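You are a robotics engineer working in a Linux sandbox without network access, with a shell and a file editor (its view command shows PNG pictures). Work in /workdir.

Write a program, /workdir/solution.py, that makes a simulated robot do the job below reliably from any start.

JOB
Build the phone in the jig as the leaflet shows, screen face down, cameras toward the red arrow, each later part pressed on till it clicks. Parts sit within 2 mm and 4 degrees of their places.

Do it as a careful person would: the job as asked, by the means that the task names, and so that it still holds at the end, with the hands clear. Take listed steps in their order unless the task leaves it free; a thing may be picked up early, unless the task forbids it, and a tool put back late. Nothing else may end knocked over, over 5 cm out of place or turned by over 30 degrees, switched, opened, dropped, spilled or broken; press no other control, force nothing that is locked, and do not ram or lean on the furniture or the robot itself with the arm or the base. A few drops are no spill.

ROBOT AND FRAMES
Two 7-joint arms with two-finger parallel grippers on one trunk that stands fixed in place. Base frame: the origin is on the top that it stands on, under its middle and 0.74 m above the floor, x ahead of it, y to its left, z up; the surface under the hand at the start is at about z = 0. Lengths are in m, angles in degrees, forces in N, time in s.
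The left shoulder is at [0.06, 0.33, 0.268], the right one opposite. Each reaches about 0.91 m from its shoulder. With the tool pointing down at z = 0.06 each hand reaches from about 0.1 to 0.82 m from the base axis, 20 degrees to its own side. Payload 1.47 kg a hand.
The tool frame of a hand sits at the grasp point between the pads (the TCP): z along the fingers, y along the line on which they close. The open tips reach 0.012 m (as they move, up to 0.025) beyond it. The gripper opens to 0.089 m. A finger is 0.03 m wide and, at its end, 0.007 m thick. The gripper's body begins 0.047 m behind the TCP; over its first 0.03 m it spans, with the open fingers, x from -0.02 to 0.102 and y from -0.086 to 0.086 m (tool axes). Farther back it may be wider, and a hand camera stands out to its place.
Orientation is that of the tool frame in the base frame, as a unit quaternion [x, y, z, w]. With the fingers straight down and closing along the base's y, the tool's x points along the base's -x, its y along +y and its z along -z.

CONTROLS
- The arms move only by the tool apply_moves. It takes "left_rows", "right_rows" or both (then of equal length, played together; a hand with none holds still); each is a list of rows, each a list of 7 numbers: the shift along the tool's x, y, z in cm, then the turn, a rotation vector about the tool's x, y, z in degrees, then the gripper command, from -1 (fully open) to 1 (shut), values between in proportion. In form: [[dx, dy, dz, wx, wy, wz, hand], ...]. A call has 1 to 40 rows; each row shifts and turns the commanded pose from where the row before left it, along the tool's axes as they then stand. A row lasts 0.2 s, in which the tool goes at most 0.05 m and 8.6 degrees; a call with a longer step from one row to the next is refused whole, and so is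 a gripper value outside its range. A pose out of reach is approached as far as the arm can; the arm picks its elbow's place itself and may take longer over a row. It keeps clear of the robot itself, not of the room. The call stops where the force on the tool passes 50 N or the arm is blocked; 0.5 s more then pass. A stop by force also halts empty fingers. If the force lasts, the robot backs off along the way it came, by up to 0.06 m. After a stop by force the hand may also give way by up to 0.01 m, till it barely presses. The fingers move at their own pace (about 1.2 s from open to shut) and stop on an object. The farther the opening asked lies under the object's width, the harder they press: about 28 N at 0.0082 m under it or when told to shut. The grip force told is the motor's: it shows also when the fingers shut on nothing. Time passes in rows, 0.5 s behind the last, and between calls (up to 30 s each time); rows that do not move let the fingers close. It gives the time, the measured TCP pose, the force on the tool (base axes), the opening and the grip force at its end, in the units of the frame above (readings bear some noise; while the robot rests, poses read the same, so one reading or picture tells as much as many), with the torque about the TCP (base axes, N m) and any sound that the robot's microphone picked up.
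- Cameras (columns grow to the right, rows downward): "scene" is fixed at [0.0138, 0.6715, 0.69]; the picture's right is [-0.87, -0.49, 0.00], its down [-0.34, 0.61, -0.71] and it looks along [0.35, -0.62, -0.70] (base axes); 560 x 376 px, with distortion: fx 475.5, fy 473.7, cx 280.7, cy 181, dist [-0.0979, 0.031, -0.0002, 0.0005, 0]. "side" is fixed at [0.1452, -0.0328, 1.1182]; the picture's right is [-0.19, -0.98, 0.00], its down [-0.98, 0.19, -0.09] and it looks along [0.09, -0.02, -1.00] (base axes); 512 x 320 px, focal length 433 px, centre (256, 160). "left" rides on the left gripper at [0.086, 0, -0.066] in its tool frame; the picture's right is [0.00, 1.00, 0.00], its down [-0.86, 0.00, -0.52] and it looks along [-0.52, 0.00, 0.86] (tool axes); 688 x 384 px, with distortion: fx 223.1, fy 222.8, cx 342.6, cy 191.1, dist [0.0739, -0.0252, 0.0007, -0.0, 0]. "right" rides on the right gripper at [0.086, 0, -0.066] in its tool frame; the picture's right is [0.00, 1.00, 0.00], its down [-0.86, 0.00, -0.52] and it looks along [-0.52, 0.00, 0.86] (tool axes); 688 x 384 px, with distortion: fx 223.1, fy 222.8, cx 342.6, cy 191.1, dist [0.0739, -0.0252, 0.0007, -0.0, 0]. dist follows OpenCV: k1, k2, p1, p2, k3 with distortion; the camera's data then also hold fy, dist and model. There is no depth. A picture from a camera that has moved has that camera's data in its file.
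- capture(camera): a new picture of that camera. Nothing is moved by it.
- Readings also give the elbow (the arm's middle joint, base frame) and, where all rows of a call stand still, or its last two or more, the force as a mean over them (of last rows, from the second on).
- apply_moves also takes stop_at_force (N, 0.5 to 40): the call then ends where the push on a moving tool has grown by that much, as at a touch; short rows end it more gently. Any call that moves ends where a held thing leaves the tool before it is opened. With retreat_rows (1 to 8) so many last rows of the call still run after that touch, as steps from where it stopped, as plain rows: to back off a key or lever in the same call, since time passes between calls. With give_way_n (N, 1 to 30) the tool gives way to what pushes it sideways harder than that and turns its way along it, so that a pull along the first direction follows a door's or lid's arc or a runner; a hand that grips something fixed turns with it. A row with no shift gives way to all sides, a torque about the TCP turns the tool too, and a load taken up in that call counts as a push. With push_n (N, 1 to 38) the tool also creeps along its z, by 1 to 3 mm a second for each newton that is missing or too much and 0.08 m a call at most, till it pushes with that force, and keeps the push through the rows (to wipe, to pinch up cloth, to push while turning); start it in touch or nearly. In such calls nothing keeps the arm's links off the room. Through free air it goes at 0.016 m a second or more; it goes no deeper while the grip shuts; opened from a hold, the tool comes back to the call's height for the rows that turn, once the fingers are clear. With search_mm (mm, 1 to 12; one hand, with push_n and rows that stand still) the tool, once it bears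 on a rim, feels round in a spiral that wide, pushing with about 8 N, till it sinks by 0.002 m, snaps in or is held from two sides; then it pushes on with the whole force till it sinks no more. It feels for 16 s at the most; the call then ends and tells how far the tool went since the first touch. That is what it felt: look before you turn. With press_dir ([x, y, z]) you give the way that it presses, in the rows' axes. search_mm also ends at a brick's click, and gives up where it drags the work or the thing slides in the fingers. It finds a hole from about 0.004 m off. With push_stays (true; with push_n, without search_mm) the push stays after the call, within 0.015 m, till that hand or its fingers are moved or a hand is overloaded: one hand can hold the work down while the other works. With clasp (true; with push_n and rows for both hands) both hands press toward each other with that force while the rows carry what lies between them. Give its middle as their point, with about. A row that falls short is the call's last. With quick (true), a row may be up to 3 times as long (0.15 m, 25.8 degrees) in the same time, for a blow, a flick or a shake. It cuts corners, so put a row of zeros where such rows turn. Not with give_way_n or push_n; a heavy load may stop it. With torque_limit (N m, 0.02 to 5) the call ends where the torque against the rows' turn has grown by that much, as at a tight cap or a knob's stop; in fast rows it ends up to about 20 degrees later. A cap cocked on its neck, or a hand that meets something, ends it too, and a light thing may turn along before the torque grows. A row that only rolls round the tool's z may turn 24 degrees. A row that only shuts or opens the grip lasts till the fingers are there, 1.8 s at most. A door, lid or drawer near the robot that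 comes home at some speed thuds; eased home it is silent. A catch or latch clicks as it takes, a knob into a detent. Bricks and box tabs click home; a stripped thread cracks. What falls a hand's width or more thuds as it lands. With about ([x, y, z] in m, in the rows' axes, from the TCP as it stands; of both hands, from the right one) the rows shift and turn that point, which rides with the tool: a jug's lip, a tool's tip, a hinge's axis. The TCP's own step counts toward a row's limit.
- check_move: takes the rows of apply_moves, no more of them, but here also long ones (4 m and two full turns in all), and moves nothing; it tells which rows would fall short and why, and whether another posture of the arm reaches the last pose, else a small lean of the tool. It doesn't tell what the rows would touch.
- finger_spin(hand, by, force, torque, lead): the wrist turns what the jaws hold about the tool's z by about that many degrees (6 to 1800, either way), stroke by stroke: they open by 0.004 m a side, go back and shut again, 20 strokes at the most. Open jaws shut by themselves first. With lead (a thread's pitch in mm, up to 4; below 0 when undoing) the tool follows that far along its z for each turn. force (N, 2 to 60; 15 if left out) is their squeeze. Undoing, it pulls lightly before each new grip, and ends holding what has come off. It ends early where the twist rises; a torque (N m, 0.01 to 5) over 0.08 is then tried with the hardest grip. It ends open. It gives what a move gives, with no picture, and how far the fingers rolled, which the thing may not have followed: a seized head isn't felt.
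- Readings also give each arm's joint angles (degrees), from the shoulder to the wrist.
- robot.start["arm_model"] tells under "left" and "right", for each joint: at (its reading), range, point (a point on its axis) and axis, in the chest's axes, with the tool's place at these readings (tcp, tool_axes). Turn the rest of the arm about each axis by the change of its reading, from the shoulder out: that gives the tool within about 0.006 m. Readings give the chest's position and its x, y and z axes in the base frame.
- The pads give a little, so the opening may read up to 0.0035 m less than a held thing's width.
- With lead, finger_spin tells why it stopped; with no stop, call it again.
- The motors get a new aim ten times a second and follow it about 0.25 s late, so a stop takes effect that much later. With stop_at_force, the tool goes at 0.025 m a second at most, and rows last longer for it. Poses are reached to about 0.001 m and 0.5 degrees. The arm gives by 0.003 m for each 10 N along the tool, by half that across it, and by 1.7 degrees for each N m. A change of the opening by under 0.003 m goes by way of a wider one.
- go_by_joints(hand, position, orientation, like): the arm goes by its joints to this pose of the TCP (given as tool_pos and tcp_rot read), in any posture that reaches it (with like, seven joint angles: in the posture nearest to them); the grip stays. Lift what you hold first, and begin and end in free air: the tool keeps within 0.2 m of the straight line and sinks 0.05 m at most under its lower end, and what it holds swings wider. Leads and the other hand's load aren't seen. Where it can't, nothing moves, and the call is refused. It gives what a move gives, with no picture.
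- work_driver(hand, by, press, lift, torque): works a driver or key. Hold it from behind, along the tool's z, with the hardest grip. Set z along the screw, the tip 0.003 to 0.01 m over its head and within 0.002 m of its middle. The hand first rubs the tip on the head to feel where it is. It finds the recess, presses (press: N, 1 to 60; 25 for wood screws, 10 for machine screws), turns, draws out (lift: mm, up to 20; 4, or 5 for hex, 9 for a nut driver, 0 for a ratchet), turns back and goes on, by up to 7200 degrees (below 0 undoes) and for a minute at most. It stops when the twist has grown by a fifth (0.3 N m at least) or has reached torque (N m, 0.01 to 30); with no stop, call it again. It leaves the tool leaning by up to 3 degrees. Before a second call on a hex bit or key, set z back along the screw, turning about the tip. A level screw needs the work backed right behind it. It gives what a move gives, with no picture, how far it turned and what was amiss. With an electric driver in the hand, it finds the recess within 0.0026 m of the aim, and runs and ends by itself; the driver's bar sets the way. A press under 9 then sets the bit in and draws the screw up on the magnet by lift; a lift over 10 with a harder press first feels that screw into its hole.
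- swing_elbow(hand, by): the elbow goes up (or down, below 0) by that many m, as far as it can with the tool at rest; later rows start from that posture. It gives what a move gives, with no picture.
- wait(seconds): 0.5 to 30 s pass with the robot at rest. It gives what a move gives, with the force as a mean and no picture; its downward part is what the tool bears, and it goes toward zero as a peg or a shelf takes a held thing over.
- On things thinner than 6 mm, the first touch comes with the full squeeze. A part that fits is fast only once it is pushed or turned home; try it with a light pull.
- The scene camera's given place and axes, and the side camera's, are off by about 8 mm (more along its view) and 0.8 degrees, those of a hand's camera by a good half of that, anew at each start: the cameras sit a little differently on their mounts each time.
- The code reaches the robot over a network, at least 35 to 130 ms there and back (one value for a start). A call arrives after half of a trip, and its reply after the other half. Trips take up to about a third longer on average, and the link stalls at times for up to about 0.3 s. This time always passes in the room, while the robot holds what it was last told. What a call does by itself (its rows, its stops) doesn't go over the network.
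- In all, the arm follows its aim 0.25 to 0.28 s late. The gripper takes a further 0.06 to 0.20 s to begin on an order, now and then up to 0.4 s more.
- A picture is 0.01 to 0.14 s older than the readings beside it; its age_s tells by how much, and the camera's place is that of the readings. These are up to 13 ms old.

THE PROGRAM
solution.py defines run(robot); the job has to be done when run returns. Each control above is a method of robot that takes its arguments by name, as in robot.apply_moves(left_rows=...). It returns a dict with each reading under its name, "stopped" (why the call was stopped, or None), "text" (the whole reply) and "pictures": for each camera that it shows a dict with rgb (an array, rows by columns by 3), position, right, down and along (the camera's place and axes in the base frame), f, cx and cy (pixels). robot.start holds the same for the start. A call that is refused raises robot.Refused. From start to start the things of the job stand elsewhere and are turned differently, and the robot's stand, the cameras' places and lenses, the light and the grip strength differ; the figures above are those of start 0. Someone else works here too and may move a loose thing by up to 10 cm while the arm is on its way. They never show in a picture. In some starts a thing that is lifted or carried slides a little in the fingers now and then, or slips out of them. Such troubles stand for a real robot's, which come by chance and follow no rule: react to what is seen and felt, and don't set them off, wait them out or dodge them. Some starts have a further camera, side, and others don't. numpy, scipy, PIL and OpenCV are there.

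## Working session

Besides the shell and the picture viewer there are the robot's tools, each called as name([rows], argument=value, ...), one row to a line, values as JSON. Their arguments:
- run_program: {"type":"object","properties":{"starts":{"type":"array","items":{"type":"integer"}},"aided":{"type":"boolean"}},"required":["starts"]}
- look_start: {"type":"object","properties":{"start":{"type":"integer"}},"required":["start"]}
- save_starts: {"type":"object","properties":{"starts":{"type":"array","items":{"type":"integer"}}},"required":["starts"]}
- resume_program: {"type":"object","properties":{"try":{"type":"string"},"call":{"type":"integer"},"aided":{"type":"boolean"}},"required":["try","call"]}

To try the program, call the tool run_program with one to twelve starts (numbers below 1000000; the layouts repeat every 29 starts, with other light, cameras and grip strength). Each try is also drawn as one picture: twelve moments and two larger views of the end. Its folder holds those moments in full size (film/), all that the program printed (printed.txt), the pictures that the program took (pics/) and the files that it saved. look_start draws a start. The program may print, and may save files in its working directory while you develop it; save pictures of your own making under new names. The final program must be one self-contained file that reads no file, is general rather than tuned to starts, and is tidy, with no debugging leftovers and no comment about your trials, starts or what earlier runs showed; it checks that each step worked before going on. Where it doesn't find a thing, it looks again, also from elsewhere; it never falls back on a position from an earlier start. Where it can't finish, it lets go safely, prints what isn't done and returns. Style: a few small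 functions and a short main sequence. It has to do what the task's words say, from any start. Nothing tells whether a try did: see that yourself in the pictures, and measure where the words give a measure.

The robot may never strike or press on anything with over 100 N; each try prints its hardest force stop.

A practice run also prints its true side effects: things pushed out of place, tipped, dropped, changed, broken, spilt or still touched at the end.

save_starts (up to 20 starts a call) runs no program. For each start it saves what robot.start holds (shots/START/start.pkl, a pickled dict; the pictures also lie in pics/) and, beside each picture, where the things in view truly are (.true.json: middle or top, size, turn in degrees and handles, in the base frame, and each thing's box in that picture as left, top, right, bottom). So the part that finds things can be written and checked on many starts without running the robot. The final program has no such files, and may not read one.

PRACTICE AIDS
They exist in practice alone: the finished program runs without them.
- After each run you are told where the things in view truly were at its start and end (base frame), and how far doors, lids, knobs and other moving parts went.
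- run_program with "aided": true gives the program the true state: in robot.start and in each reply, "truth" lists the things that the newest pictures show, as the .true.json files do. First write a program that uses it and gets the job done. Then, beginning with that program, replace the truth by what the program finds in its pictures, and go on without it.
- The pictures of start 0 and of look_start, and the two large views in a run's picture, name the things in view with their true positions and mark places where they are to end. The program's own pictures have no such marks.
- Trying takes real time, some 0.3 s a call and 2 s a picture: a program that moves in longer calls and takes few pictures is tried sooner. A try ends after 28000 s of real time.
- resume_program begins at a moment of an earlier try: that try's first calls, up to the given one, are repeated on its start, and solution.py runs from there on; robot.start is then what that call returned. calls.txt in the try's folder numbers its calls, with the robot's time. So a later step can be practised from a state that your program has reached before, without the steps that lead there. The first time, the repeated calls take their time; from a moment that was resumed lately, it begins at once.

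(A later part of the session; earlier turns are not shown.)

```bash
cd /workdir; cut -c1-190 runs/022_start13/log.txt
```

```text
25/6 jig 0.67 [310.9 20.6 2.9] -91.43
41/11 calibrated right 5 [312.9 29.9 0.0] -89.80 [-3.4 -0.3 -2.4] 1.10 [0.73 0.79 0.82 0.76 0.85]
59/16 calibrated left 5 [312.9 29.9 -0.0] -90.09 [0.4 1.4 7.9] 0.60 [0.84 0.88 0.88 0.82 0.88]
118/34 survey 18 0
118/34 == saved 0 cpu 111
124/36 examined touch screen 2 0.79 [268.3 -165.6 14.2] -82.78 0.00 T[ 269 -166   14] y-83.0 t0 z[13 16]
125/36 plan touch screen right 3.20 lean 30 0 headings 97.22 90.20 True 0
128/37 before grip 0.69 0.92 [268.2 -165.7 14.3] T[ 269 -166   14] y-83.0 t0 z[13 16]
134/37 gripped [0.0 -0.2 0.4] 57.90 13.50 [-0.1 -0.7 3.1]
138/38 in hand 0.45 [0.1 -0.5 0.5] [0.2 -0.3 0.1] T[313  30  29] y-90.0 t0 z[28 31]
143/38 touch [-0.3 0.2 2.7] []
144/38 search [-0.5 -0.1 -0.0] [] stopped in row 3 (right hand): it sank and bears again, or is held from two sides; the com 57.90
149/39 check 0.43 [-0.1 -0.4 0.0] 0.26 [] T[313  30  15] y-90.0 t0 z[14 17]
149/39 == saved 1 cpu 119
157/41 examined phone chassis 2 0.70 [357.6 -154.5 14.6] -82.77 0.00 T[ 358 -155   15] y-83.0 t0 z[13 16]
158/41 plan phone chassis right 1.06 lean 30 0 headings 97.23 90.20 True 0
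161/42 before grip 0.59 0.81 [357.5 -154.4 14.7] T[ 358 -155   15] y-83.0 t0 z[13 16]
174/42 gripped [-0.1 0.3 -0.6] 54.20 12.90 [-0.1 0.3 0.2]
178/43 in hand 0.51 [-0.1 -0.6 -0.0] [-0.4 -0.6 -0.1] T[314  31  33] y-90.0 t0 z[31 34]
187/43 touch [-0.4 -0.3 1.4] []
188/43 search [-0.0 -1.2 1.5] [] None 54.20
195/43 press [0.7 0.5 -0.4] []
196/43 press 3 [0.7 0.6 -1.6] [snap]
200/44 check 0.39 [-0.5 -0.7 0.0] -0.98 [snap] T[313  30  18] y-91.0 t0 z[17 20]
200/44 == saved 2 cpu 128
209/46 examined selfie camera 2 0.70 [84.5 131.8 2.8] 20.38 0.00 T[ 85 132   2] y-160.0 t0 z[0 5]
210/46 plan selfie camera left 0.98 lean 30 0 headings 20.38 -0.09 True 0
213/47 before grip 0.79 0.71 [84.5 131.7 2.8] T[ 85 132   2] y-160.0 t0 z[0 5]
226/47 gripped [0.3 -0.7 -0.8] 7.90 22.20 [0.1 0.4 -0.2]
231/48 in hand 0.74 [0.2 -0.1 0.0] [0.0 -0.4 0.1] T[297  84  37] y178.0 t0 z[34 39]
237/48 touch [1.1 0.5 1.1] [snap]
242/49 check 0.48 [0.8 0.1 0.0] -1.57 [snap] T[298  83  20] y178.0 t0 z[18 23]
242/49 == saved 3 cpu 131
252/51 examined earpiece 2 0.66 [215.4 -20.8 2.1] 91.88 0.00 T[216 -20   2] y91.0 t0 z[0 4]
253/51 plan earpiece right 0.65 lean 30 0 headings 1.88 0.20 True 0
256/52 before grip 0.36 0.52 [215.4 -20.8 2.1] T[216 -20   2] y91.0 t0 z[0 4]
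264/52 gripped [-0.5 -0.6 0.4] 8.00 22.70 [-0.3 -0.4 0.5]
268/53 in hand 0.78 [0.6 -0.0 -0.0] [-0.2 0.0 0.3] T[311  84  37] y90.0 t1 z[35 40]
274/53 touch [0.2 -1.4 0.5] [snap]
279/54 check 0.41 [0.5 -0.7 -0.0] -0.30 [snap] T[314  83  20] y90.0 t0 z[18 22]
279/54 == saved 4 cpu 134
293/56 examined headphone socket 2 0.71 [285.7 309.3 15.1] -88.27 0.00 T[286 309  16] y-89.0 t0 z[13 18]
294/56 plan headphone socket left 4.07 lean 30 0 headings 1.73 -0.09 True 0
298/57 before grip 0.83 0.73 [285.7 309.3 15.1] T[286 309  16] y-89.0 t0 z[13 18]
310/57 gripped [-0.3 0.6 0.3] 9.70 17.10 [0.1 0.2 0.5]
314/58 in hand 0.62 [0.0 0.0 0.2] [1.1 0.1 -0.4] T[331  83  36] y-91.0 t0 z[34 39]
324/58 touch [-0.4 0.9 0.5] [snap]
329/59 check 0.79 [-0.1 0.5 0.0] 0.35 [snap] T[330  83  21] y-91.0 t0 z[18 23]
329/59 == saved 5 cpu 139
336/61 examined port board 2 0.60 [344.3 194.6 14.3] -88.80 0.00 T[344 195  15] y-89.0 t0 z[13 18]
337/61 plan port board left 1.37 lean 30 0 headings -88.80 -90.09 True 0
341/62 before grip 0.54 0.54 [344.3 194.6 14.4] T[344 195  15] y-89.0 t0 z[13 18]
349/62 gripped [-0.1 -0.1 0.8] 8.90 20.50 [-0.4 -0.6 0.3]
353/63 in hand 0.58 [0.8 -0.2 0.0] [0.0 0.4 -0.1] T[313 -20  38] y-90.0 t0 z[35 40]
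360/63 touch [0.2 -0.4 0.3] [snap]
365/64 check 0.59 [-0.8 -0.9 0.0] 0.74 [snap] T[312 -18  20] y-90.0 t0 z[18 23]
365/64 == saved 6 cpu 143
371/66 examined vibration motor 2 0.65 [140.2 47.9 1.4] 28.06 0.00 T[140  48   2] y66.0 t0 z[0 4]
372/66 plan vibration motor left 0.49 lean 30 0 headings -1.94 -0.09 True 0
375/67 before grip 0.73 0.61 [140.2 47.9 1.4] T[140  48   2] y66.0 t0 z[0 4]
387/67 gripped [-0.2 -0.4 0.3] 9.10 20.70 [0.1 0.5 -0.2]
391/68 in hand 0.65 [-0.0 -0.1 0.0] [0.1 0.1 -0.0] T[296 -17  39] y66.0 t1 z[37 41]
394/68 touch [-0.2 0.1 0.2] [snap]
399/69 check 0.60 [-0.7 0.8 0.0] 0.09 [snap] T[295 -18  20] y66.0 t0 z[18 22]
399/69 == saved 7 cpu 148
410/71 examined loudspeaker 2 0.72 [378.8 -23.2 2.6] 69.84 0.00 T[379 -23   2] y-110.0 t0 z[0 5]
411/71 plan loudspeaker right 1.12 lean 30 0 headings 159.84 0.20 True 0
414/72 before grip 0.68 0.67 [378.8 -23.2 2.7] T[379 -23   2] y-110.0 t0 z[0 5]
430/72 gripped [0.2 0.1 0.3] 18.10 15.70 [0.6 -0.1 -0.4]
434/73 in hand 0.54 [-0.6 0.1 -0.1] [-0.8 -0.2 0.3] T[331 -20  36] y90.0 t0 z[34 39]
444/73 touch [-0.5 -0.7 1.9] []
445/73 search [-0.4 -0.8 0.6] [snap] stopped in row 3 (right hand): it sank and bears again, or is held from two sides; the com 18.10
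450/74 check 0.64 [-0.8 -0.5 0.0] -0.15 [snap] T[330 -18  20] y90.0 t0 z[18 23]
450/74 == saved 8 cpu 153
457/76 examined mainboard 2 0.40 [283.8 -282.1 14.9] -82.67 0.00 T[ 283 -282   15] y-83.0 t0 z[13 17]
460/77 examined mainboard 3 0.35 [283.7 -282.2 14.6] -82.66 0.00 T[ 283 -282   15] y-83.0 t0 z[13 17]
472/81 examined mainboard 2 0.09 [373.0 -269.5 17.1] -82.75 0.00 T[ 283 -282   15] y-83.0 t0 z[13 17]
478/83 examined mainboard 2 0.41 [284.0 -282.0 14.1] -82.64 0.00 T[ 283 -282   15] y-83.0 t0 z[13 17]
481/84 examined mainboard 3 0.36 [283.9 -282.4 14.1] -82.67 0.00 T[ 283 -282   15] y-83.0 t0 z[13 17]
482/84 plan mainboard right 2.53 lean 30 0 headings 97.33 90.20 True 0
485/85 before grip 0.08 0.24 [283.9 -282.4 14.2] T[ 283 -282   15] y-83.0 t0 z[13 17]
485/85 TROUBLE the part is no longer there
493/87 examined mainboard 2 0.36 [283.4 -281.5 14.7] -82.64 0.00 T[ 283 -282   15] y-83.0 t0 z[13 17]
496/88 examined mainboard 3 0.40 [283.2 -281.5 14.3] -82.70 0.00 T[ 283 -282   15] y-83.0 t0 z[13 17]
509/92 examined mainboard 2 0.06 [373.4 -269.2 17.1] -81.48 5.90 T[ 283 -282   15] y-83.0 t0 z[13 17]
515/94 examined mainboard 2 0.46 [282.9 -282.1 15.4] -82.84 0.00 T[ 283 -282   15] y-83.0 t0 z[13 17]
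518/95 examined mainboard 3 0.44 [282.9 -282.0 15.0] -82.87 0.00 T[ 283 -282   15] y-83.0 t0 z[13 17]
519/95 plan mainboard right 1.89 lean 18 0 headings -82.87 -89.80 True 0
522/96 before grip 0.28 0.37 [283.0 -282.0 15.1] T[ 283 -282   15] y-83.0 t0 z[13 17]
528/96 gripped [0.3 -0.5 -0.2] 47.90 13.60 [-0.8 -0.3 0.8]
532/97 in hand 0.41 [0.1 0.9 -0.1] [-0.8 -0.6 -0.0] T[312  60  35] y-90.0 t0 z[34 37]
534/97 touch [0.1 -0.4 1.3] []
535/97 search [-0.1 0.2 0.2] [snap] stopped in row 3 (right hand): it sank and bears again, or is held from two sides; the com 47.90
540/98 check 0.30 [-0.4 1.3 0.0] -0.16 [snap] T[314  59  20] y-90.0 t0 z[18 22]
540/98 == saved 9 cpu 239
549/100 examined zoom camera 2 0.63 [316.0 140.3 2.3] -4.03 0.00 T[316 140   2] y-94.0 t0 z[0 4]
550/100 plan zoom camera left 0.79 lean 30 0 headings -4.03 -90.09 True 0
553/101 before grip 0.66 0.61 [316.0 140.3 2.3] T[316 140   2] y-94.0 t0 z[0 4]
561/101 gripped [-0.7 -0.1 -0.3] 10.70 15.50 [-0.2 0.3 0.4]
566/102 in hand 0.65 [0.0 -0.2 0.0] [-0.0 -0.1 0.0] T[328  50  38] y180.0 t1 z[36 41]
576/102 touch [-0.1 0.2 0.3] [snap]
581/103 check 0.22 [-0.6 0.6 0.0] 2.45 [snap] T[328  51  23] y180.0 t0 z[20 25]
581/103 == saved 10 cpu 243
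588/105 examined wide camera 2 0.78 [125.3 232.5 1.8] 72.64 0.00 T[125 233   2] y162.0 t0 z[0 4]
593/105 plan wide camera left 1.78 lean 45 0 headings -17.36 -90.09 True 2
597/106 before grip 0.81 0.77 [125.3 232.5 1.9] T[125 233   2] y162.0 t0 z[0 4]
610/106 gripped [0.1 -0.2 0.4] 12.80 15.10 [0.1 -0.6 -0.3]
615/107 in hand 0.77 [-0.4 -0.1 0.0] [0.5 -0.0 -0.1] T[328  67  40] y90.0 t1 z[38 43]
619/107 touch [0.4 0.4 -0.3] [snap]
624/108 check 0.79 [0.6 -0.8 -0.0] -1.30 [snap pop] T[329  66  24] y88.0 t0 z[22 26]
624/108 == saved 11 cpu 246
630/110 examined card reader 2 0.73 [453.8 312.9 14.1] 91.23 0.00 T[454 313  15] y-89.0 t0 z[13 16]
631/110 plan card reader left 1.52 lean 30 0 headings -88.77 -90.09 True 0
634/111 before grip 0.64 0.70 [453.8 312.9 14.1] T[454 313  15] y-89.0 t0 z[13 16]
640/111 gripped [-0.1 -0.1 0.2] 11.00 14.60 [-0.8 -0.2 -0.1]
644/112 in hand 0.60 [0.0 0.2 0.0] [0.0 -0.1 0.1] T[295  58  38] y-90.0 t0 z[36 39]
646/112 touch [-0.0 0.2 0.1] [snap snap]
651/113 check 0.55 [0.5 -0.3 -0.0] -0.13 [snap snap] T[297  60  22] y-90.0 t0 z[20 24]
651/113 == saved 12 cpu 250
657/115 examined chip shield 2 0.79 [400.3 195.8 14.4] 91.32 0.00 T[400 196  15] y-89.0 t0 z[13 16]
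658/115 plan chip shield left 4.62 lean 18 0 headings -178.68 -0.09 True 0
661/116 before grip 0.81 0.77 [400.3 195.8 14.4] T[400 196  15] y-89.0 t0 z[13 16]
668/116 gripped [0.3 0.6 -0.1] 26.60 12.80 [-0.3 0.5 0.1]
672/117 in hand 0.80 [0.2 0.3 -0.0] [-0.4 -0.1 0.2] T[311  58  37] y90.0 t1 z[35 39]
675/117 touch [-0.1 0.4 0.3] [snap]
680/118 check 0.72 [0.5 1.0 0.0] 2.25 [snap pop] T[311  59  23] y92.0 t0 z[22 25]
680/118 == saved 13 cpu 253
690/120 examined pouch battery 2 0.58 [373.0 -271.5 15.1] -82.85 0.00 T[ 373 -271   16] y-83.0 t0 z[13 19]
691/120 plan pouch battery right 0.55 lean 30 0 headings 97.15 90.20 True 0
694/121 before grip 0.38 0.59 [372.8 -271.3 15.3] T[ 373 -271   16] y-83.0 t0 z[13 19]
701/121 gripped [-0.7 -0.1 -0.2] 48.10 16.50 [-0.6 0.8 0.2]
706/122 in hand 0.05 [2.0 0.3 0.1] [0.1 -0.5 0.1] T[312  18  35] y-90.0 t0 z[33 38]
710/122 touch [0.1 -0.8 1.3] []
711/122 search [0.1 -0.4 0.0] [snap] stopped in row 3 (right hand): it sank and bears again, or is held from two sides; the com 48.10
716/123 check 0.57 [-0.5 -1.0 0.0] -0.13 [snap] T[312  18  21] y-90.0 t0 z[18 24]
716/123 == saved 14 cpu 260
727/125 examined speaker cover 2 0.99 [249.7 67.1 5.9] 133.52 6.67 T[250  67   6] y-46.0 t7 z[ 0 12]
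728/125 plan speaker cover left 2.63 lean 30 0 headings -46.48 -90.09 True 0
731/126 before grip 0.72 1.18 [249.7 67.1 5.9] T[250  67   6] y-46.0 t7 z[ 0 12]
743/126 gripped [0.3 -0.1 0.5] 53.00 16.30 [-0.9 -0.2 -0.1]
747/127 in hand 0.65 [-0.1 0.2 0.0] [-0.2 -0.2 -0.1] T[312 -19  40] y-90.0 t1 z[37 43]
753/127 touch [0.5 0.5 -0.3] [snap]
758/128 check 0.63 [0.4 0.8 -0.0] -0.49 [snap] T[312 -18  21] y-90.0 t0 z[18 24]
758/128 == saved 15 cpu 264
768/130 examined board cover 2 0.83 [606.8 -269.7 4.1] -176.57 0.00 T[ 607 -270    4] y-177.0 t0 z[0 7]
771/130 plan board cover right 14.51 lean 45 0 headings -176.57 -89.80 True 1
774/131 before grip 0.56 0.81 [606.9 -269.8 4.0] T[ 607 -270    4] y-177.0 t0 z[0 7]
781/131 gripped [-0.3 0.1 0.0] 53.50 16.50 [-0.2 -0.5 -0.1]
785/132 in hand 0.55 [-0.5 0.6 -0.7] [0.7 0.0 -0.1] T[313  68  42] y-90.0 t0 z[38 46]
791/132 touch [0.0 0.1 1.5] []
792/132 search [-0.2 0.6 -0.1] [snap] stopped in row 3 (right hand): it sank and bears again, or is held from two sides; the com 53.50
797/133 check 0.34 [-0.2 1.1 0.0] -0.51 [snap] T[313  66  22] y-90.0 t0 z[18 25]
797/133 == saved 16 cpu 271
808/135 examined back shell 2 0.84 [437.2 97.8 5.6] -21.10 0.00 T[437  98   6] y-21.0 t0 z[ 0 11]
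815/135 plan back shell left 7.17 lean 30 0 headings 158.90 89.91 True 3
818/136 before grip 0.19 0.76 [437.3 97.9 6.0] T[437  98   6] y-21.0 t0 z[ 0 11]
825/136 gripped [-0.2 0.1 0.1] 58.10 16.20 [-0.2 0.1 0.6]
829/137 in hand -0.01 [0.4 -0.0 0.4] [0.8 2.6 0.4] T[314  31  42] y-90.0 t0 z[36 47]
832/137 touch [0.0 -0.5 1.7] []
833/137 search [-0.3 -0.1 0.8] [snap] stopped in row 3 (left hand): it sank and bears again, or is held from two sides; the comm 58.10
838/138 check 0.16 [-0.1 0.0 0.0] -0.22 [snap] T[313  30  22] y-90.0 t0 z[17 28]
838/138 == saved 17 cpu 279
845/140 examined camera bezel 2 0.70 [455.1 255.2 15.0] 91.25 0.00 T[455 255  15] y-89.0 t0 z[13 17]
846/140 plan camera bezel left 1.07 lean 30 0 headings 91.25 -90.09 True 0
849/141 before grip 0.88 0.91 [455.0 255.2 15.1] T[455 255  15] y-89.0 t0 z[13 17]
855/141 gripped [0.3 -0.4 0.1] 20.10 16.10 [0.4 0.5 0.4]
859/142 in hand 0.75 [0.2 -0.2 -0.0] [-0.1 -0.2 0.2] T[328  58  45] y90.0 t1 z[43 47]
865/142 touch [0.2 -0.0 0.5] []
866/142 search [-0.4 0.1 -0.4] [snap] stopped in row 3 (left hand): it sank and bears again, or is held from two sides; the comm 20.10
871/143 check 0.83 [-0.1 0.1 -0.0] 0.16 [snap] T[328  59  29] y90.0 t0 z[27 31]
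871/143 == saved 18 cpu 283
```

```bash
cd /workdir; cut -c1-190 runs/022_start12/log.txt | head -70
```

```text
28/6 jig 0.69 [320.4 130.2 2.9] -91.43
45/11 calibrated right 5 [313.0 130.0 0.0] -89.88 [3.8 3.7 -2.3] 1.10 [0.79 0.72 0.84 0.71 0.83]
67/16 calibrated left 5 [312.9 130.2 0.0] -90.13 [-0.1 3.4 -1.1] 0.40 [0.79 0.76 0.85 0.74 0.82]
143/36 survey 20 5
143/36 == saved 0 cpu 118
149/38 examined touch screen 2 0.95 [282.7 -65.3 14.3] -91.58 0.01 T[283 -65  14] y-92.0 t0 z[13 16]
150/38 plan touch screen right 2.36 lean 30 0 headings 88.42 90.12 True 0
153/39 before grip 0.74 1.08 [282.6 -65.2 14.4] T[283 -65  14] y-92.0 t0 z[13 16]
159/39 gripped [-0.4 0.1 -0.0] 58.00 12.40 [-0.3 1.4 0.5]
164/40 in hand 0.54 [0.0 -0.4 0.7] [4.1 -0.7 -0.3] T[313 129  30] y-90.0 t0 z[28 31]
174/40 touch [0.4 -0.0 2.9] []
175/40 search [-0.1 -0.1 0.1] [] stopped in row 3 (right hand): it sank and bears again, or is held from two sides; the com 58.00
180/41 check 0.50 [0.1 -0.3 0.1] 0.20 [] T[313 130  15] y-90.0 t0 z[14 17]
180/41 == saved 1 cpu 127
188/43 examined phone chassis 2 0.79 [372.8 -67.3 14.3] -91.52 0.01 T[373 -68  15] y-92.0 t0 z[13 16]
189/43 plan phone chassis right 0.82 lean 30 0 headings 88.48 90.12 True 0
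193/44 before grip 0.78 1.00 [372.7 -67.3 14.4] T[373 -68  15] y-92.0 t0 z[13 16]
201/44 gripped [-0.2 0.2 0.2] 54.10 10.90 [-0.5 -0.5 -0.7]
205/45 in hand 0.52 [0.0 -0.5 0.6] [-1.1 -0.7 0.2] T[313 131  32] y-90.0 t0 z[30 34]
215/45 touch [-0.1 0.1 0.9] [snap]
220/46 check 0.41 [-0.2 -0.2 0.0] 0.00 [snap] T[313 130  18] y-90.0 t0 z[17 20]
220/46 == saved 2 cpu 136
230/48 examined selfie camera 2 0.73 [311.2 32.8 3.1] 29.74 0.00 T[311  33   2] y-151.0 t0 z[0 5]
231/48 plan selfie camera left 5.23 lean 18 0 headings 119.74 -0.13 True 0
234/49 before grip 0.72 0.72 [311.3 32.8 3.1] T[311  33   2] y-151.0 t0 z[0 5]
241/49 gripped [-0.4 0.5 -0.0] 7.90 11.20 [0.3 -0.7 0.1]
245/50 in hand 0.61 [0.3 -0.3 -0.0] [-0.0 0.0 0.0] T[294 183  35] y89.0 t2 z[32 37]
250/50 touch [-0.3 0.3 1.7] [snap]
255/51 check 0.46 [0.1 -0.1 0.0] -0.38 [snap] T[297 183  20] y89.0 t0 z[18 23]
255/51 == saved 3 cpu 139
261/53 examined earpiece 2 0.72 [128.2 242.7 2.4] 71.67 0.00 T[128 243   2] y71.0 t0 z[0 4]
311/53 TROUBLE no grip was found for the earpiece
318/55 examined earpiece 2 0.70 [128.2 242.7 2.1] 71.14 0.00 T[128 243   2] y71.0 t0 z[0 4]
368/55 TROUBLE no grip was found for the earpiece
375/57 examined earpiece 2 0.75 [128.1 243.0 2.1] 71.93 0.00 T[128 243   2] y71.0 t0 z[0 4]
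425/57 TROUBLE no grip was found for the earpiece
432/59 examined earpiece 2 0.71 [128.3 243.0 2.4] 71.40 0.00 T[128 243   2] y71.0 t0 z[0 4]
482/59 TROUBLE no grip was found for the earpiece
489/61 examined earpiece 2 0.70 [128.1 242.9 2.0] 71.37 0.00 T[128 243   2] y71.0 t0 z[0 4]
539/61 TROUBLE no grip was found for the earpiece
546/63 examined earpiece 2 0.67 [128.2 242.9 2.2] 71.74 0.00 T[128 243   2] y71.0 t0 z[0 4]
596/63 TROUBLE no grip was found for the earpiece
603/65 examined earpiece 2 0.74 [128.3 242.8 2.3] 71.29 0.00 T[128 243   2] y71.0 t0 z[0 4]
653/65 TROUBLE no grip was found for the earpiece
660/67 examined earpiece 2 0.66 [128.1 242.7 2.3] 71.25 0.00 T[128 243   2] y71.0 t0 z[0 4]
710/67 TROUBLE no grip was found for the earpiece
711/67 FAILED
Traceback (most recent call last):
  File "/workdir/dev.py", line 28, in run
    if p not in b.built: main.install(b,p); save(b,str(i+1))
                         ~~~~~~~~~~~~^^^^^
  File "/workdir/main.py", line 1291, in install
    raise Trouble(f'the {part.name} would not go in')
main.Trouble: the earpiece would not go in
```

View /workdir/runs/022_start13/film.png

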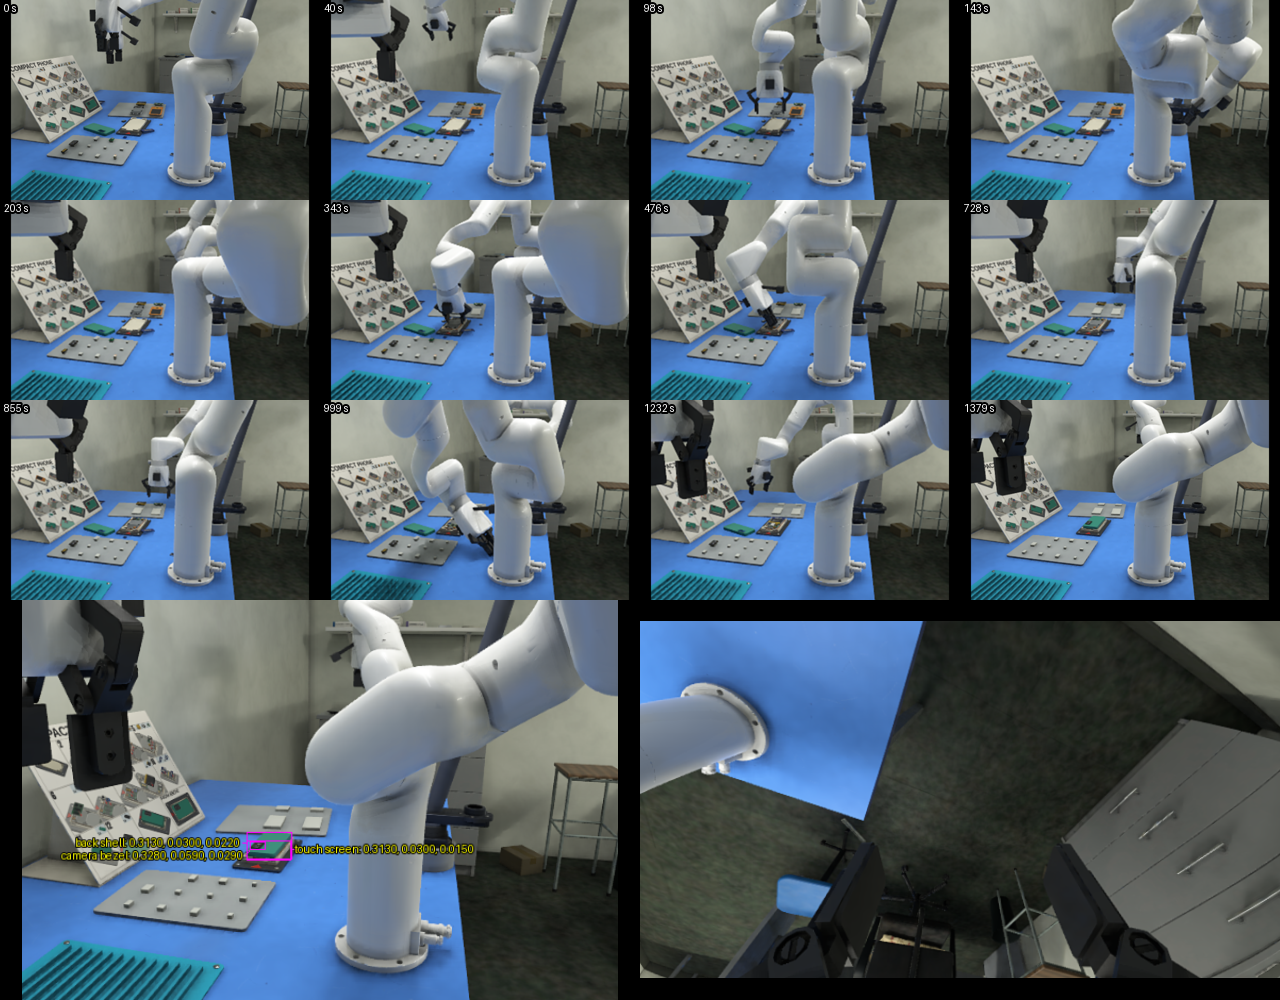

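```bash
cd /workdir && ls && wc -l src/*.py && cat src/a_geometry.py src/b_view.py
```

```text
__pycache__
build.py
cal12.pkl
cal13.pkl
cal15.pkl
cfg.json
dev.py
dev_list.py
dev_list2.py
devlib.py
dimfit.py
dims.py
ed.py
explib.py
j0.pkl
jigs.pkl
main.py
mdl_dev.py
o0.txt
o1.txt
off.py
pics
r22_0.pkl
r22_1.pkl
r23_0.pkl
r23_1.pkl
rec.py
runs
s22.py
s23.py
s23b.py
sheet.py
shots
solution.py
src
start0
study.py
t1.py
t10.py
t11.py
t12.py
t13.py
t14.py
t15.py
t16.py
t17.py
t18.py
t19.py
t2.py
t20.py
t21.py
t22.py
t23.py
t24.py
t25.py
t26.py
t27.py
t3.py
t4.py
t5.py
t6.py
t7.py
t8.py
t9.py
v
vis.py
xl.py
   82 src/a_geometry.py
  246 src/b_view.py
  112 src/c_parts.py
  173 src/c_search.py
  193 src/d_arm.py
  200 src/e_bench.py
  294 src/f_hands.py
 1300 total
"""Builds the phone of the leaflet in its jig.

Lengths are in mm and angles in degrees; poses are 4 x 4 matrices. Parts are found by matching
painted models to the pictures of the hand cameras, are held between the corners of the leaning
fingers and are set into their pockets by feel.
"""
import re
from contextlib import suppress
from dataclasses import dataclass, replace
from functools import lru_cache
from itertools import product

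import cv2
import numpy as np
from numpy.linalg import inv, norm, solve
from scipy import fft, ndimage
from scipy.spatial.transform import Rotation

cv2.setNumThreads(1)


class Trouble(Exception):
    """A step did not work."""


# ---------------------------------------------------------------- geometry

def twist(v):
    """The pose made of the shift v[:3] and the rotation vector v[3:] (radians)."""
    T = np.eye(4)
    T[:3, :3], T[:3, 3] = cv2.Rodrigues(np.array(v[3:], float))[0], v[:3]
    return T


def untwist(T):
    return np.r_[T[:3, 3], Rotation.from_matrix(T[:3, :3]).as_rotvec()]


def turn(x=0, y=0, z=0):
    return twist(np.radians([0, 0, 0, x, y, z]))


def pose(x=0, y=0, z=0, yaw=0):
    return twist([x, y, z, 0, 0, np.radians(yaw)])


def apply(T, points):
    return np.asarray(points, float) @ T[:3, :3].T + T[:3, 3]


def raised(T, dz):
    return pose(z=dz) @ T


def moved_to(T, position):
    return pose(*(position - T[:3, 3])) @ T


def yaw_of(T):
    return np.degrees(np.arctan2(-T[0, 1], T[1, 1]))


def angle_between(A, B):
    return np.degrees(norm(untwist(inv(A) @ B)[3:]))


def distance(A, B):
    return norm(A[:3, 3] - B[:3, 3])


def wrap(angle):
    return (angle + 180) % 360 - 180


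def unit(angle):
    return np.array([np.cos(np.radians(angle)), np.sin(np.radians(angle)), 0])


def hand(x, y, z, heading, lean=0):
    """The tool pointing down; a lean brings the camera over the fingertips."""
    return pose(x, y, z, heading) @ turn(y=180 + lean)


# ---------------------------------------------------------------- pictures

CAMERA = twist([86.4, 0, -66.3, *np.radians([-24.42, -24.40, 87.55])])


def blur(image, sigma):
    return cv2.GaussianBlur(image, (0, 0), sigma, borderType=cv2.BORDER_REPLICATE).reshape(image.shape)


def tip_depth(width):
    """How far the fingertips reach beyond the tool's origin at this opening."""
    return np.sqrt(55 ** 2 - (width / 2 - 9) ** 2) - 29.8


class View:
    """A picture of a hand camera, with the pose of that hand."""

    def __init__(self, picture, arm):
        self.rgb, self.arm, self.width, self.tool = picture['rgb'], arm, arm.width, arm.T.copy()
        axes = Rotation.from_matrix(np.array([picture['right'], picture['down'], picture['along']]).T)
        self.tool[:3, :3] = axes.as_matrix() @ CAMERA[:3, :3].T  # read more finely than the tool's own axes
        self.focal = np.array([picture['f'], picture.get('fy', picture['f'])])
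        self.centre = np.array([picture['cx'], picture['cy']])
        self.dist = np.array(picture.get('dist', np.zeros(5)), float)

    @property
    def T(self):
        return self.tool @ self.arm.mount

    def pixels(self, points):
        """Where points, given in the camera's frame, show."""
        x, y = (np.clip(points[..., i] / np.maximum(points[..., 2], 1), -1.9, 1.9) for i in (0, 1))
        r2, (k1, k2, p1, p2, k3) = np.minimum(x * x + y * y, 3.6), self.dist
        k = 1 + r2 * (k1 + r2 * (k2 + r2 * k3))
        u, v = x * k + 2 * p1 * x * y + p2 * (r2 + 2 * x * x), y * k + p1 * (r2 + 2 * y * y) + 2 * p2 * x * y
        return np.stack([u, v], -1) * self.focal + self.centre

    def project(self, points):
        return self.pixels(apply(inv(self.T), points))

    def rays(self, pixels):
        matrix = np.vstack([np.c_[np.diag(self.focal), self.centre], [0, 0, 1]])
        flat = cv2.undistortPoints(np.array(pixels, float).reshape(-1, 1, 2), matrix, self.dist)[:, 0]
        return np.c_[flat, np.ones(len(flat))]

    def sight(self, point):
        return (self.T[:3, 3] - point) / norm(self.T[:3, 3] - point)

    @lru_cache(maxsize=6)
    def unhidden(self):
        """1 where the fingers are not in the way."""
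        mask, gap = np.ones(self.rgb.shape[:2], np.float32), self.width / 2
        for side in (1, -1):
            for ys, zs in (((gap - 0.5, gap + 13), (-35, 0.5)), ((max(gap - 25, 0), gap + 30), (-70, -40))):
                corners = [(x, side * y, tip_depth(self.width) + z) for x, y, z in product((-16, 16), ys, zs)]
                hull = cv2.convexHull(self.pixels(apply(inv(self.arm.mount), corners)).round().astype(np.int32))
                cv2.fillConvexPoly(mask, hull, 0)
        return mask

    @lru_cache(maxsize=4)
    def light(self):
        """What white looks like at each pixel: the camera's cast times the brightness round about."""
        small = [cv2.resize(np.float32(image), None, fx=1 / 8, fy=1 / 8, interpolation=cv2.INTER_AREA)
                 for image in ((self.rgb / self.arm.cast).max(2) * self.unhidden(), self.unhidden())]
        level = blur(small[0], 4.5) / (blur(small[1], 4.5) + 1e-6) + 1
        return cv2.resize(level, self.rgb.shape[1::-1])[..., None] * np.float32(self.arm.cast)

    @lru_cache(maxsize=6)
    def relit(self, grain):
        """The picture in per cent of the light round about, with no detail finer than the grain."""
        return blur(self.rgb / self.light() * 100, max(0.3, 0.45 * grain * self.focal[0] / self.T[2, 3]))

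    def sample(self, points, grain):
        """The colours at a grid of points, and which of them are in sight."""
        pixels = np.float32(self.project(points))
        return (cv2.remap(self.relit(grain), pixels, None, cv2.INTER_LINEAR),
                cv2.erode(cv2.remap(self.unhidden(), pixels, None, cv2.INTER_NEAREST), np.ones((5, 5))))

    def sees_table(self, points):
        """Which points stand before the blue table, and so in free air."""
        r, g, b = cv2.split(cv2.blur(self.rgb, (3, 3)).astype(np.float32))
        blue = cv2.morphologyEx(np.uint8((b > 1.4 * r + 10) & (b > g)), cv2.MORPH_OPEN, np.ones((7, 7)))
        u, v = np.round(self.project(points)).astype(int).T
        return np.pad(blue, 1)[np.clip(v + 1, 0, blue.shape[0] + 1), np.clip(u + 1, 0, blue.shape[1] + 1)] > 0


# ---------------------------------------------------------------- painted models

def box(x, y, length, width, bottom, top, colour, radius=0):
    """An upright prism: its outline, two levels and a colour. With no height it is a printed patch."""
    angles = np.linspace(0, 90, 5) if radius else [0]
    outline = [(np.array([x + sx * (length / 2 - radius), y + sy * (width / 2 - radius)]) + radius * unit(90 * k + a)[:2])
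               for k, (sx, sy) in enumerate([(1, 1), (-1, 1), (-1, -1), (1, -1)]) for a in angles]
    return np.array(outline), bottom, top, colour


def disc(x, y, diameter, bottom, top, colour):
    return box(x, y, diameter, diameter, bottom, top, colour, diameter / 2)


def prism_faces(outline, bottom, top):
    """Corners and outward normal of each face."""
    low, high = (np.c_[outline, np.full(len(outline), z)] for z in (bottom, top))
    yield high, np.array([0, 0, 1.])
    if top > bottom:
        yield low, np.array([0, 0, -1.])
        for a, b in zip(range(len(low)), np.roll(range(len(low)), -1)):
            if norm(low[b] - low[a]) > 0.01:
                yield np.array([low[a], low[b], high[b], high[a]]), np.cross(low[b] - low[a], [0, 0, 1]) / norm(low[b] - low[a])


class Model:
    """Prisms, listed from the bottom up. Faces of one colour that look the same way share a shade;
    shade 0 is the background, which also shows through patches without colour."""

    def __init__(self, *prisms):
        self.shades, faces = [None], []
        for k, (outline, bottom, top, colour) in enumerate(prisms):
            for corners, normal in prism_faces(outline, bottom, top):
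                axis = np.argmax(np.abs(normal))
                shade = colour and (colour, axis, normal[axis] > 0)
                self.shades += [shade] * (shade not in self.shades)
                rim = np.vstack([np.linspace(a, b, int(norm(b - a) / 15) + 1, endpoint=False)
                                 for a, b in zip(corners, np.roll(corners, -1, 0))])
                faces.append((rim, normal, normal @ corners[0], self.shades.index(shade), k))
        rims, *rest = zip(*faces)
        self.points, self.ends = np.vstack(rims), np.cumsum([0] + [len(rim) for rim in rims])
        self.normals, self.offsets, self.shade, self.owner = map(np.array, rest)
        self.spans = np.array([[*outline.min(0), bottom, *outline.max(0), top] for outline, bottom, top, _ in prisms])
        self.size = np.ptp(self.points, axis=0)
        self.middle = self.points.min(0) + self.size / 2

    def buries(self, points):
        """How deep each point lies under the top of the model."""
        over = ((points[:, None, :2] > self.spans[:, :2]) & (points[:, None, :2] < self.spans[:, 3:5])).all(2)
        return np.maximum(over * (self.spans[:, 5] - points[:, 2:]), 0).max(1)

    def paint(self, pixels, eye, shape):
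        """The number of the face, counted from 1, that each pixel shows."""
        low, high = self.spans[:, :3], self.spans[:, 3:]
        level = low[:, 2] if eye[2] > 0 else -high[:, 2]
        nearness = np.where(high[:, 2] > low[:, 2], -norm((np.clip(eye, low, high) - eye)[:, :2], axis=1), -1e5)
        order = np.lexsort((np.abs(self.normals[:, 2]), self.owner, nearness[self.owner], level[self.owner]))
        image, pixels = np.zeros(shape, np.uint16), np.round(pixels * 16).astype(np.int32)
        for k in order[(self.normals @ eye > self.offsets)[order]]:
            cv2.fillPoly(image, [pixels[self.ends[k]:self.ends[k + 1]]], int(k) + 1, cv2.LINE_8, 4)
        return image


class Patch:
    """The piece of a picture round a model, to be compared with a painting of that model."""
    FINE = 4

    def __init__(self, model, view, T, coarse=1, soft=0.5):
        self.model, self.view, self.soft = model, view, soft
        pixels, frame = view.project(apply(T, model.points)), np.array(view.rgb.shape[1::-1])
        self.step = step = int(coarse * np.ceil(np.sqrt(np.prod(np.ptp(pixels, axis=0)) + 1) / 220))
        self.corner = np.clip(pixels.min(0) - 8 * step, 0, frame - 5 * step).astype(int)
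        (left, top), (w, h) = self.corner, np.clip((np.minimum(pixels.max(0) + 8 * step, frame) - self.corner) // step, 4, None).astype(int)
        crop = lambda image: cv2.resize(np.float32(image[top:top + h * step, left:left + w * step]), (w, h), interpolation=cv2.INTER_AREA)
        self.image = blur(crop(view.rgb), soft)
        self.usable = cv2.erode(crop(view.unhidden()), np.ones((3, 3))) > 0.99
        self.cells = np.arange(h * self.FINE)[:, None] // self.FINE * w + np.arange(w * self.FINE) // self.FINE
        self.rays = view.rays(np.dstack(np.meshgrid(range(w), range(h))) * step + self.corner + (step - 1) / 2).reshape(h, w, 3)

    def cover(self, C):
        """The share that each shade has of each pixel; C is the model's pose in the camera's frame."""
        model, count = self.model, len(self.model.shades)
        pixels = (self.view.pixels(apply(C, model.points)) - self.corner + 0.5) * self.FINE / self.step - 0.5
        self.faces = model.paint(pixels, inv(C)[:3, 3], self.cells.shape)
        cover = np.bincount((self.cells * count + np.r_[0, model.shade][self.faces]).ravel(), minlength=self.usable.size * count)
        cover = cover.reshape(*self.usable.shape, count).astype(np.float32) / self.FINE ** 2
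        return blur(cover, np.hypot(self.view.arm.blur / self.step, self.soft))

    def smooth(self, image, weight, sigma):
        weight = np.float32(weight)[..., None]
        return blur(image * weight, sigma) / (blur(weight, sigma) + 1e-9)

    def detail(self, image):
        return image - self.smooth(image, self.usable, 3)

    def compare(self, C):
        """Chooses the colours that suit the picture best, and finds what the painting leaves unexplained."""
        cover = self.cover(C)
        outside, self.shares = cover[..., :1], cover[..., 1:]
        ground = self.smooth(self.image, (outside[..., 0] > 0.97) * self.usable + 1e-4, 2.5)
        own, details = self.image - outside * ground, self.detail(self.shares)
        self.edges = (blur(np.abs(details).sum(2), 1) > 0.04) & self.usable
        a, b, flat = details[self.edges], self.detail(own)[self.edges], self.shares[self.usable]
        self.weights, anchor = np.ones(len(a), np.float32), 0.01 * np.eye(a.shape[1])
        for _ in range(2):
            self.colours = np.float32(solve(a.T * self.weights @ a + 0.01 * flat.T @ flat + anchor,
                                            a.T * self.weights @ b + 0.01 * flat.T @ own[self.usable] + anchor.sum(1)[:, None] * self.image.mean((0, 1))))
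            self.errors = b - a @ self.colours
            squares = (self.errors ** 2).sum(1)
            self.weights = 1 / (1 + squares / (6 * np.median(np.r_[squares, 0]) + 20))
        self.painting = self.detail(self.shares @ self.colours + outside * ground)
        self.contrast = self.painting[self.edges] + self.errors
        self.variance = 10 * np.mean(np.r_[self.weights * squares, 10])

    def slopes(self, C):
        """How the painting changes with a small twist of the model in its own frame."""
        model, back = self.model, inv(C)
        eye, ways, faces = back[:3, 3], self.rays @ back[:3, :3].T, self.faces[2::self.FINE, 2::self.FINE].astype(int) - 1
        depth = (model.offsets[faces] - model.normals[faces] @ eye) / np.minimum((model.normals[faces] * ways).sum(2), -1e-3)
        farthest = apply(C, model.points)[:, 2].max()
        depth = cv2.erode(np.where(faces < 0, farthest, np.minimum(depth, farthest)), np.ones((3, 3)))
        depth = np.where(depth < farthest, depth, cv2.erode(depth, np.ones((7, 7))))[self.edges, None]
        points, rays, slopes = eye + ways[self.edges] * depth, self.rays[self.edges], 0
        for axis in (0, 1):
            flow = (C[axis, :3] - rays[:, axis, None] * C[2, :3]) * self.view.focal[axis] / self.step / np.maximum(depth, 10)
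            gradient = cv2.Sobel(self.painting, -1, 1 - axis, axis, ksize=1)[self.edges] / 2
            slopes = slopes - gradient[:, :, None] * np.c_[flow, np.cross(points, flow)][:, None]
        return slopes

    def equations(self, T):
        C = inv(self.view.T) @ T
        self.compare(C)
        slopes = self.slopes(C)
        weighted = (slopes * self.weights[:, None, None]).reshape(-1, 6).T / self.variance
        return weighted @ slopes.reshape(-1, 6), weighted @ self.errors.ravel()


def adjoint(T):
    return np.block([[T[:3, :3], np.cross(T[:3, 3], T[:3, :3], axis=0)], [np.zeros((3, 3)), T[:3, :3]]])


def fit(model, views, T, spread, stages=((1, 1.2, 4), (1, 0.5, 4)), mount_spread=None):
    """The pose near T at which the model explains the pictures best; spread tells how far it may be off
    along and about its own axes. With mount_spread the camera's place on the hand is fitted as well."""
    arm, first, first_mount = views[0].arm, T, views[0].arm.mount
    stiffness = 1 / (np.r_[spread, mount_spread or [1e-4] * 6] * np.tile(np.repeat([1, np.pi / 180], 3), 2)) ** 2
    for coarse, soft, rounds in stages:
        patches = [Patch(model, view, T, coarse, soft) for view in views]
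        for _ in range(rounds):
            H, g = np.diag(stiffness), -stiffness * np.r_[untwist(inv(first) @ T), untwist(inv(first_mount) @ arm.mount)]
            for patch in patches:
                own, pull = patch.equations(T)
                link = np.hstack([np.eye(6), -adjoint(inv(T) @ patch.view.T)])
                H, g = H + link.T @ own @ link, g + link.T @ pull
            change = solve(H, g)
            T = T @ twist(change[:6])
            if mount_spread:
                arm.mount = arm.mount @ twist(change[6:])
    return T, patches
```

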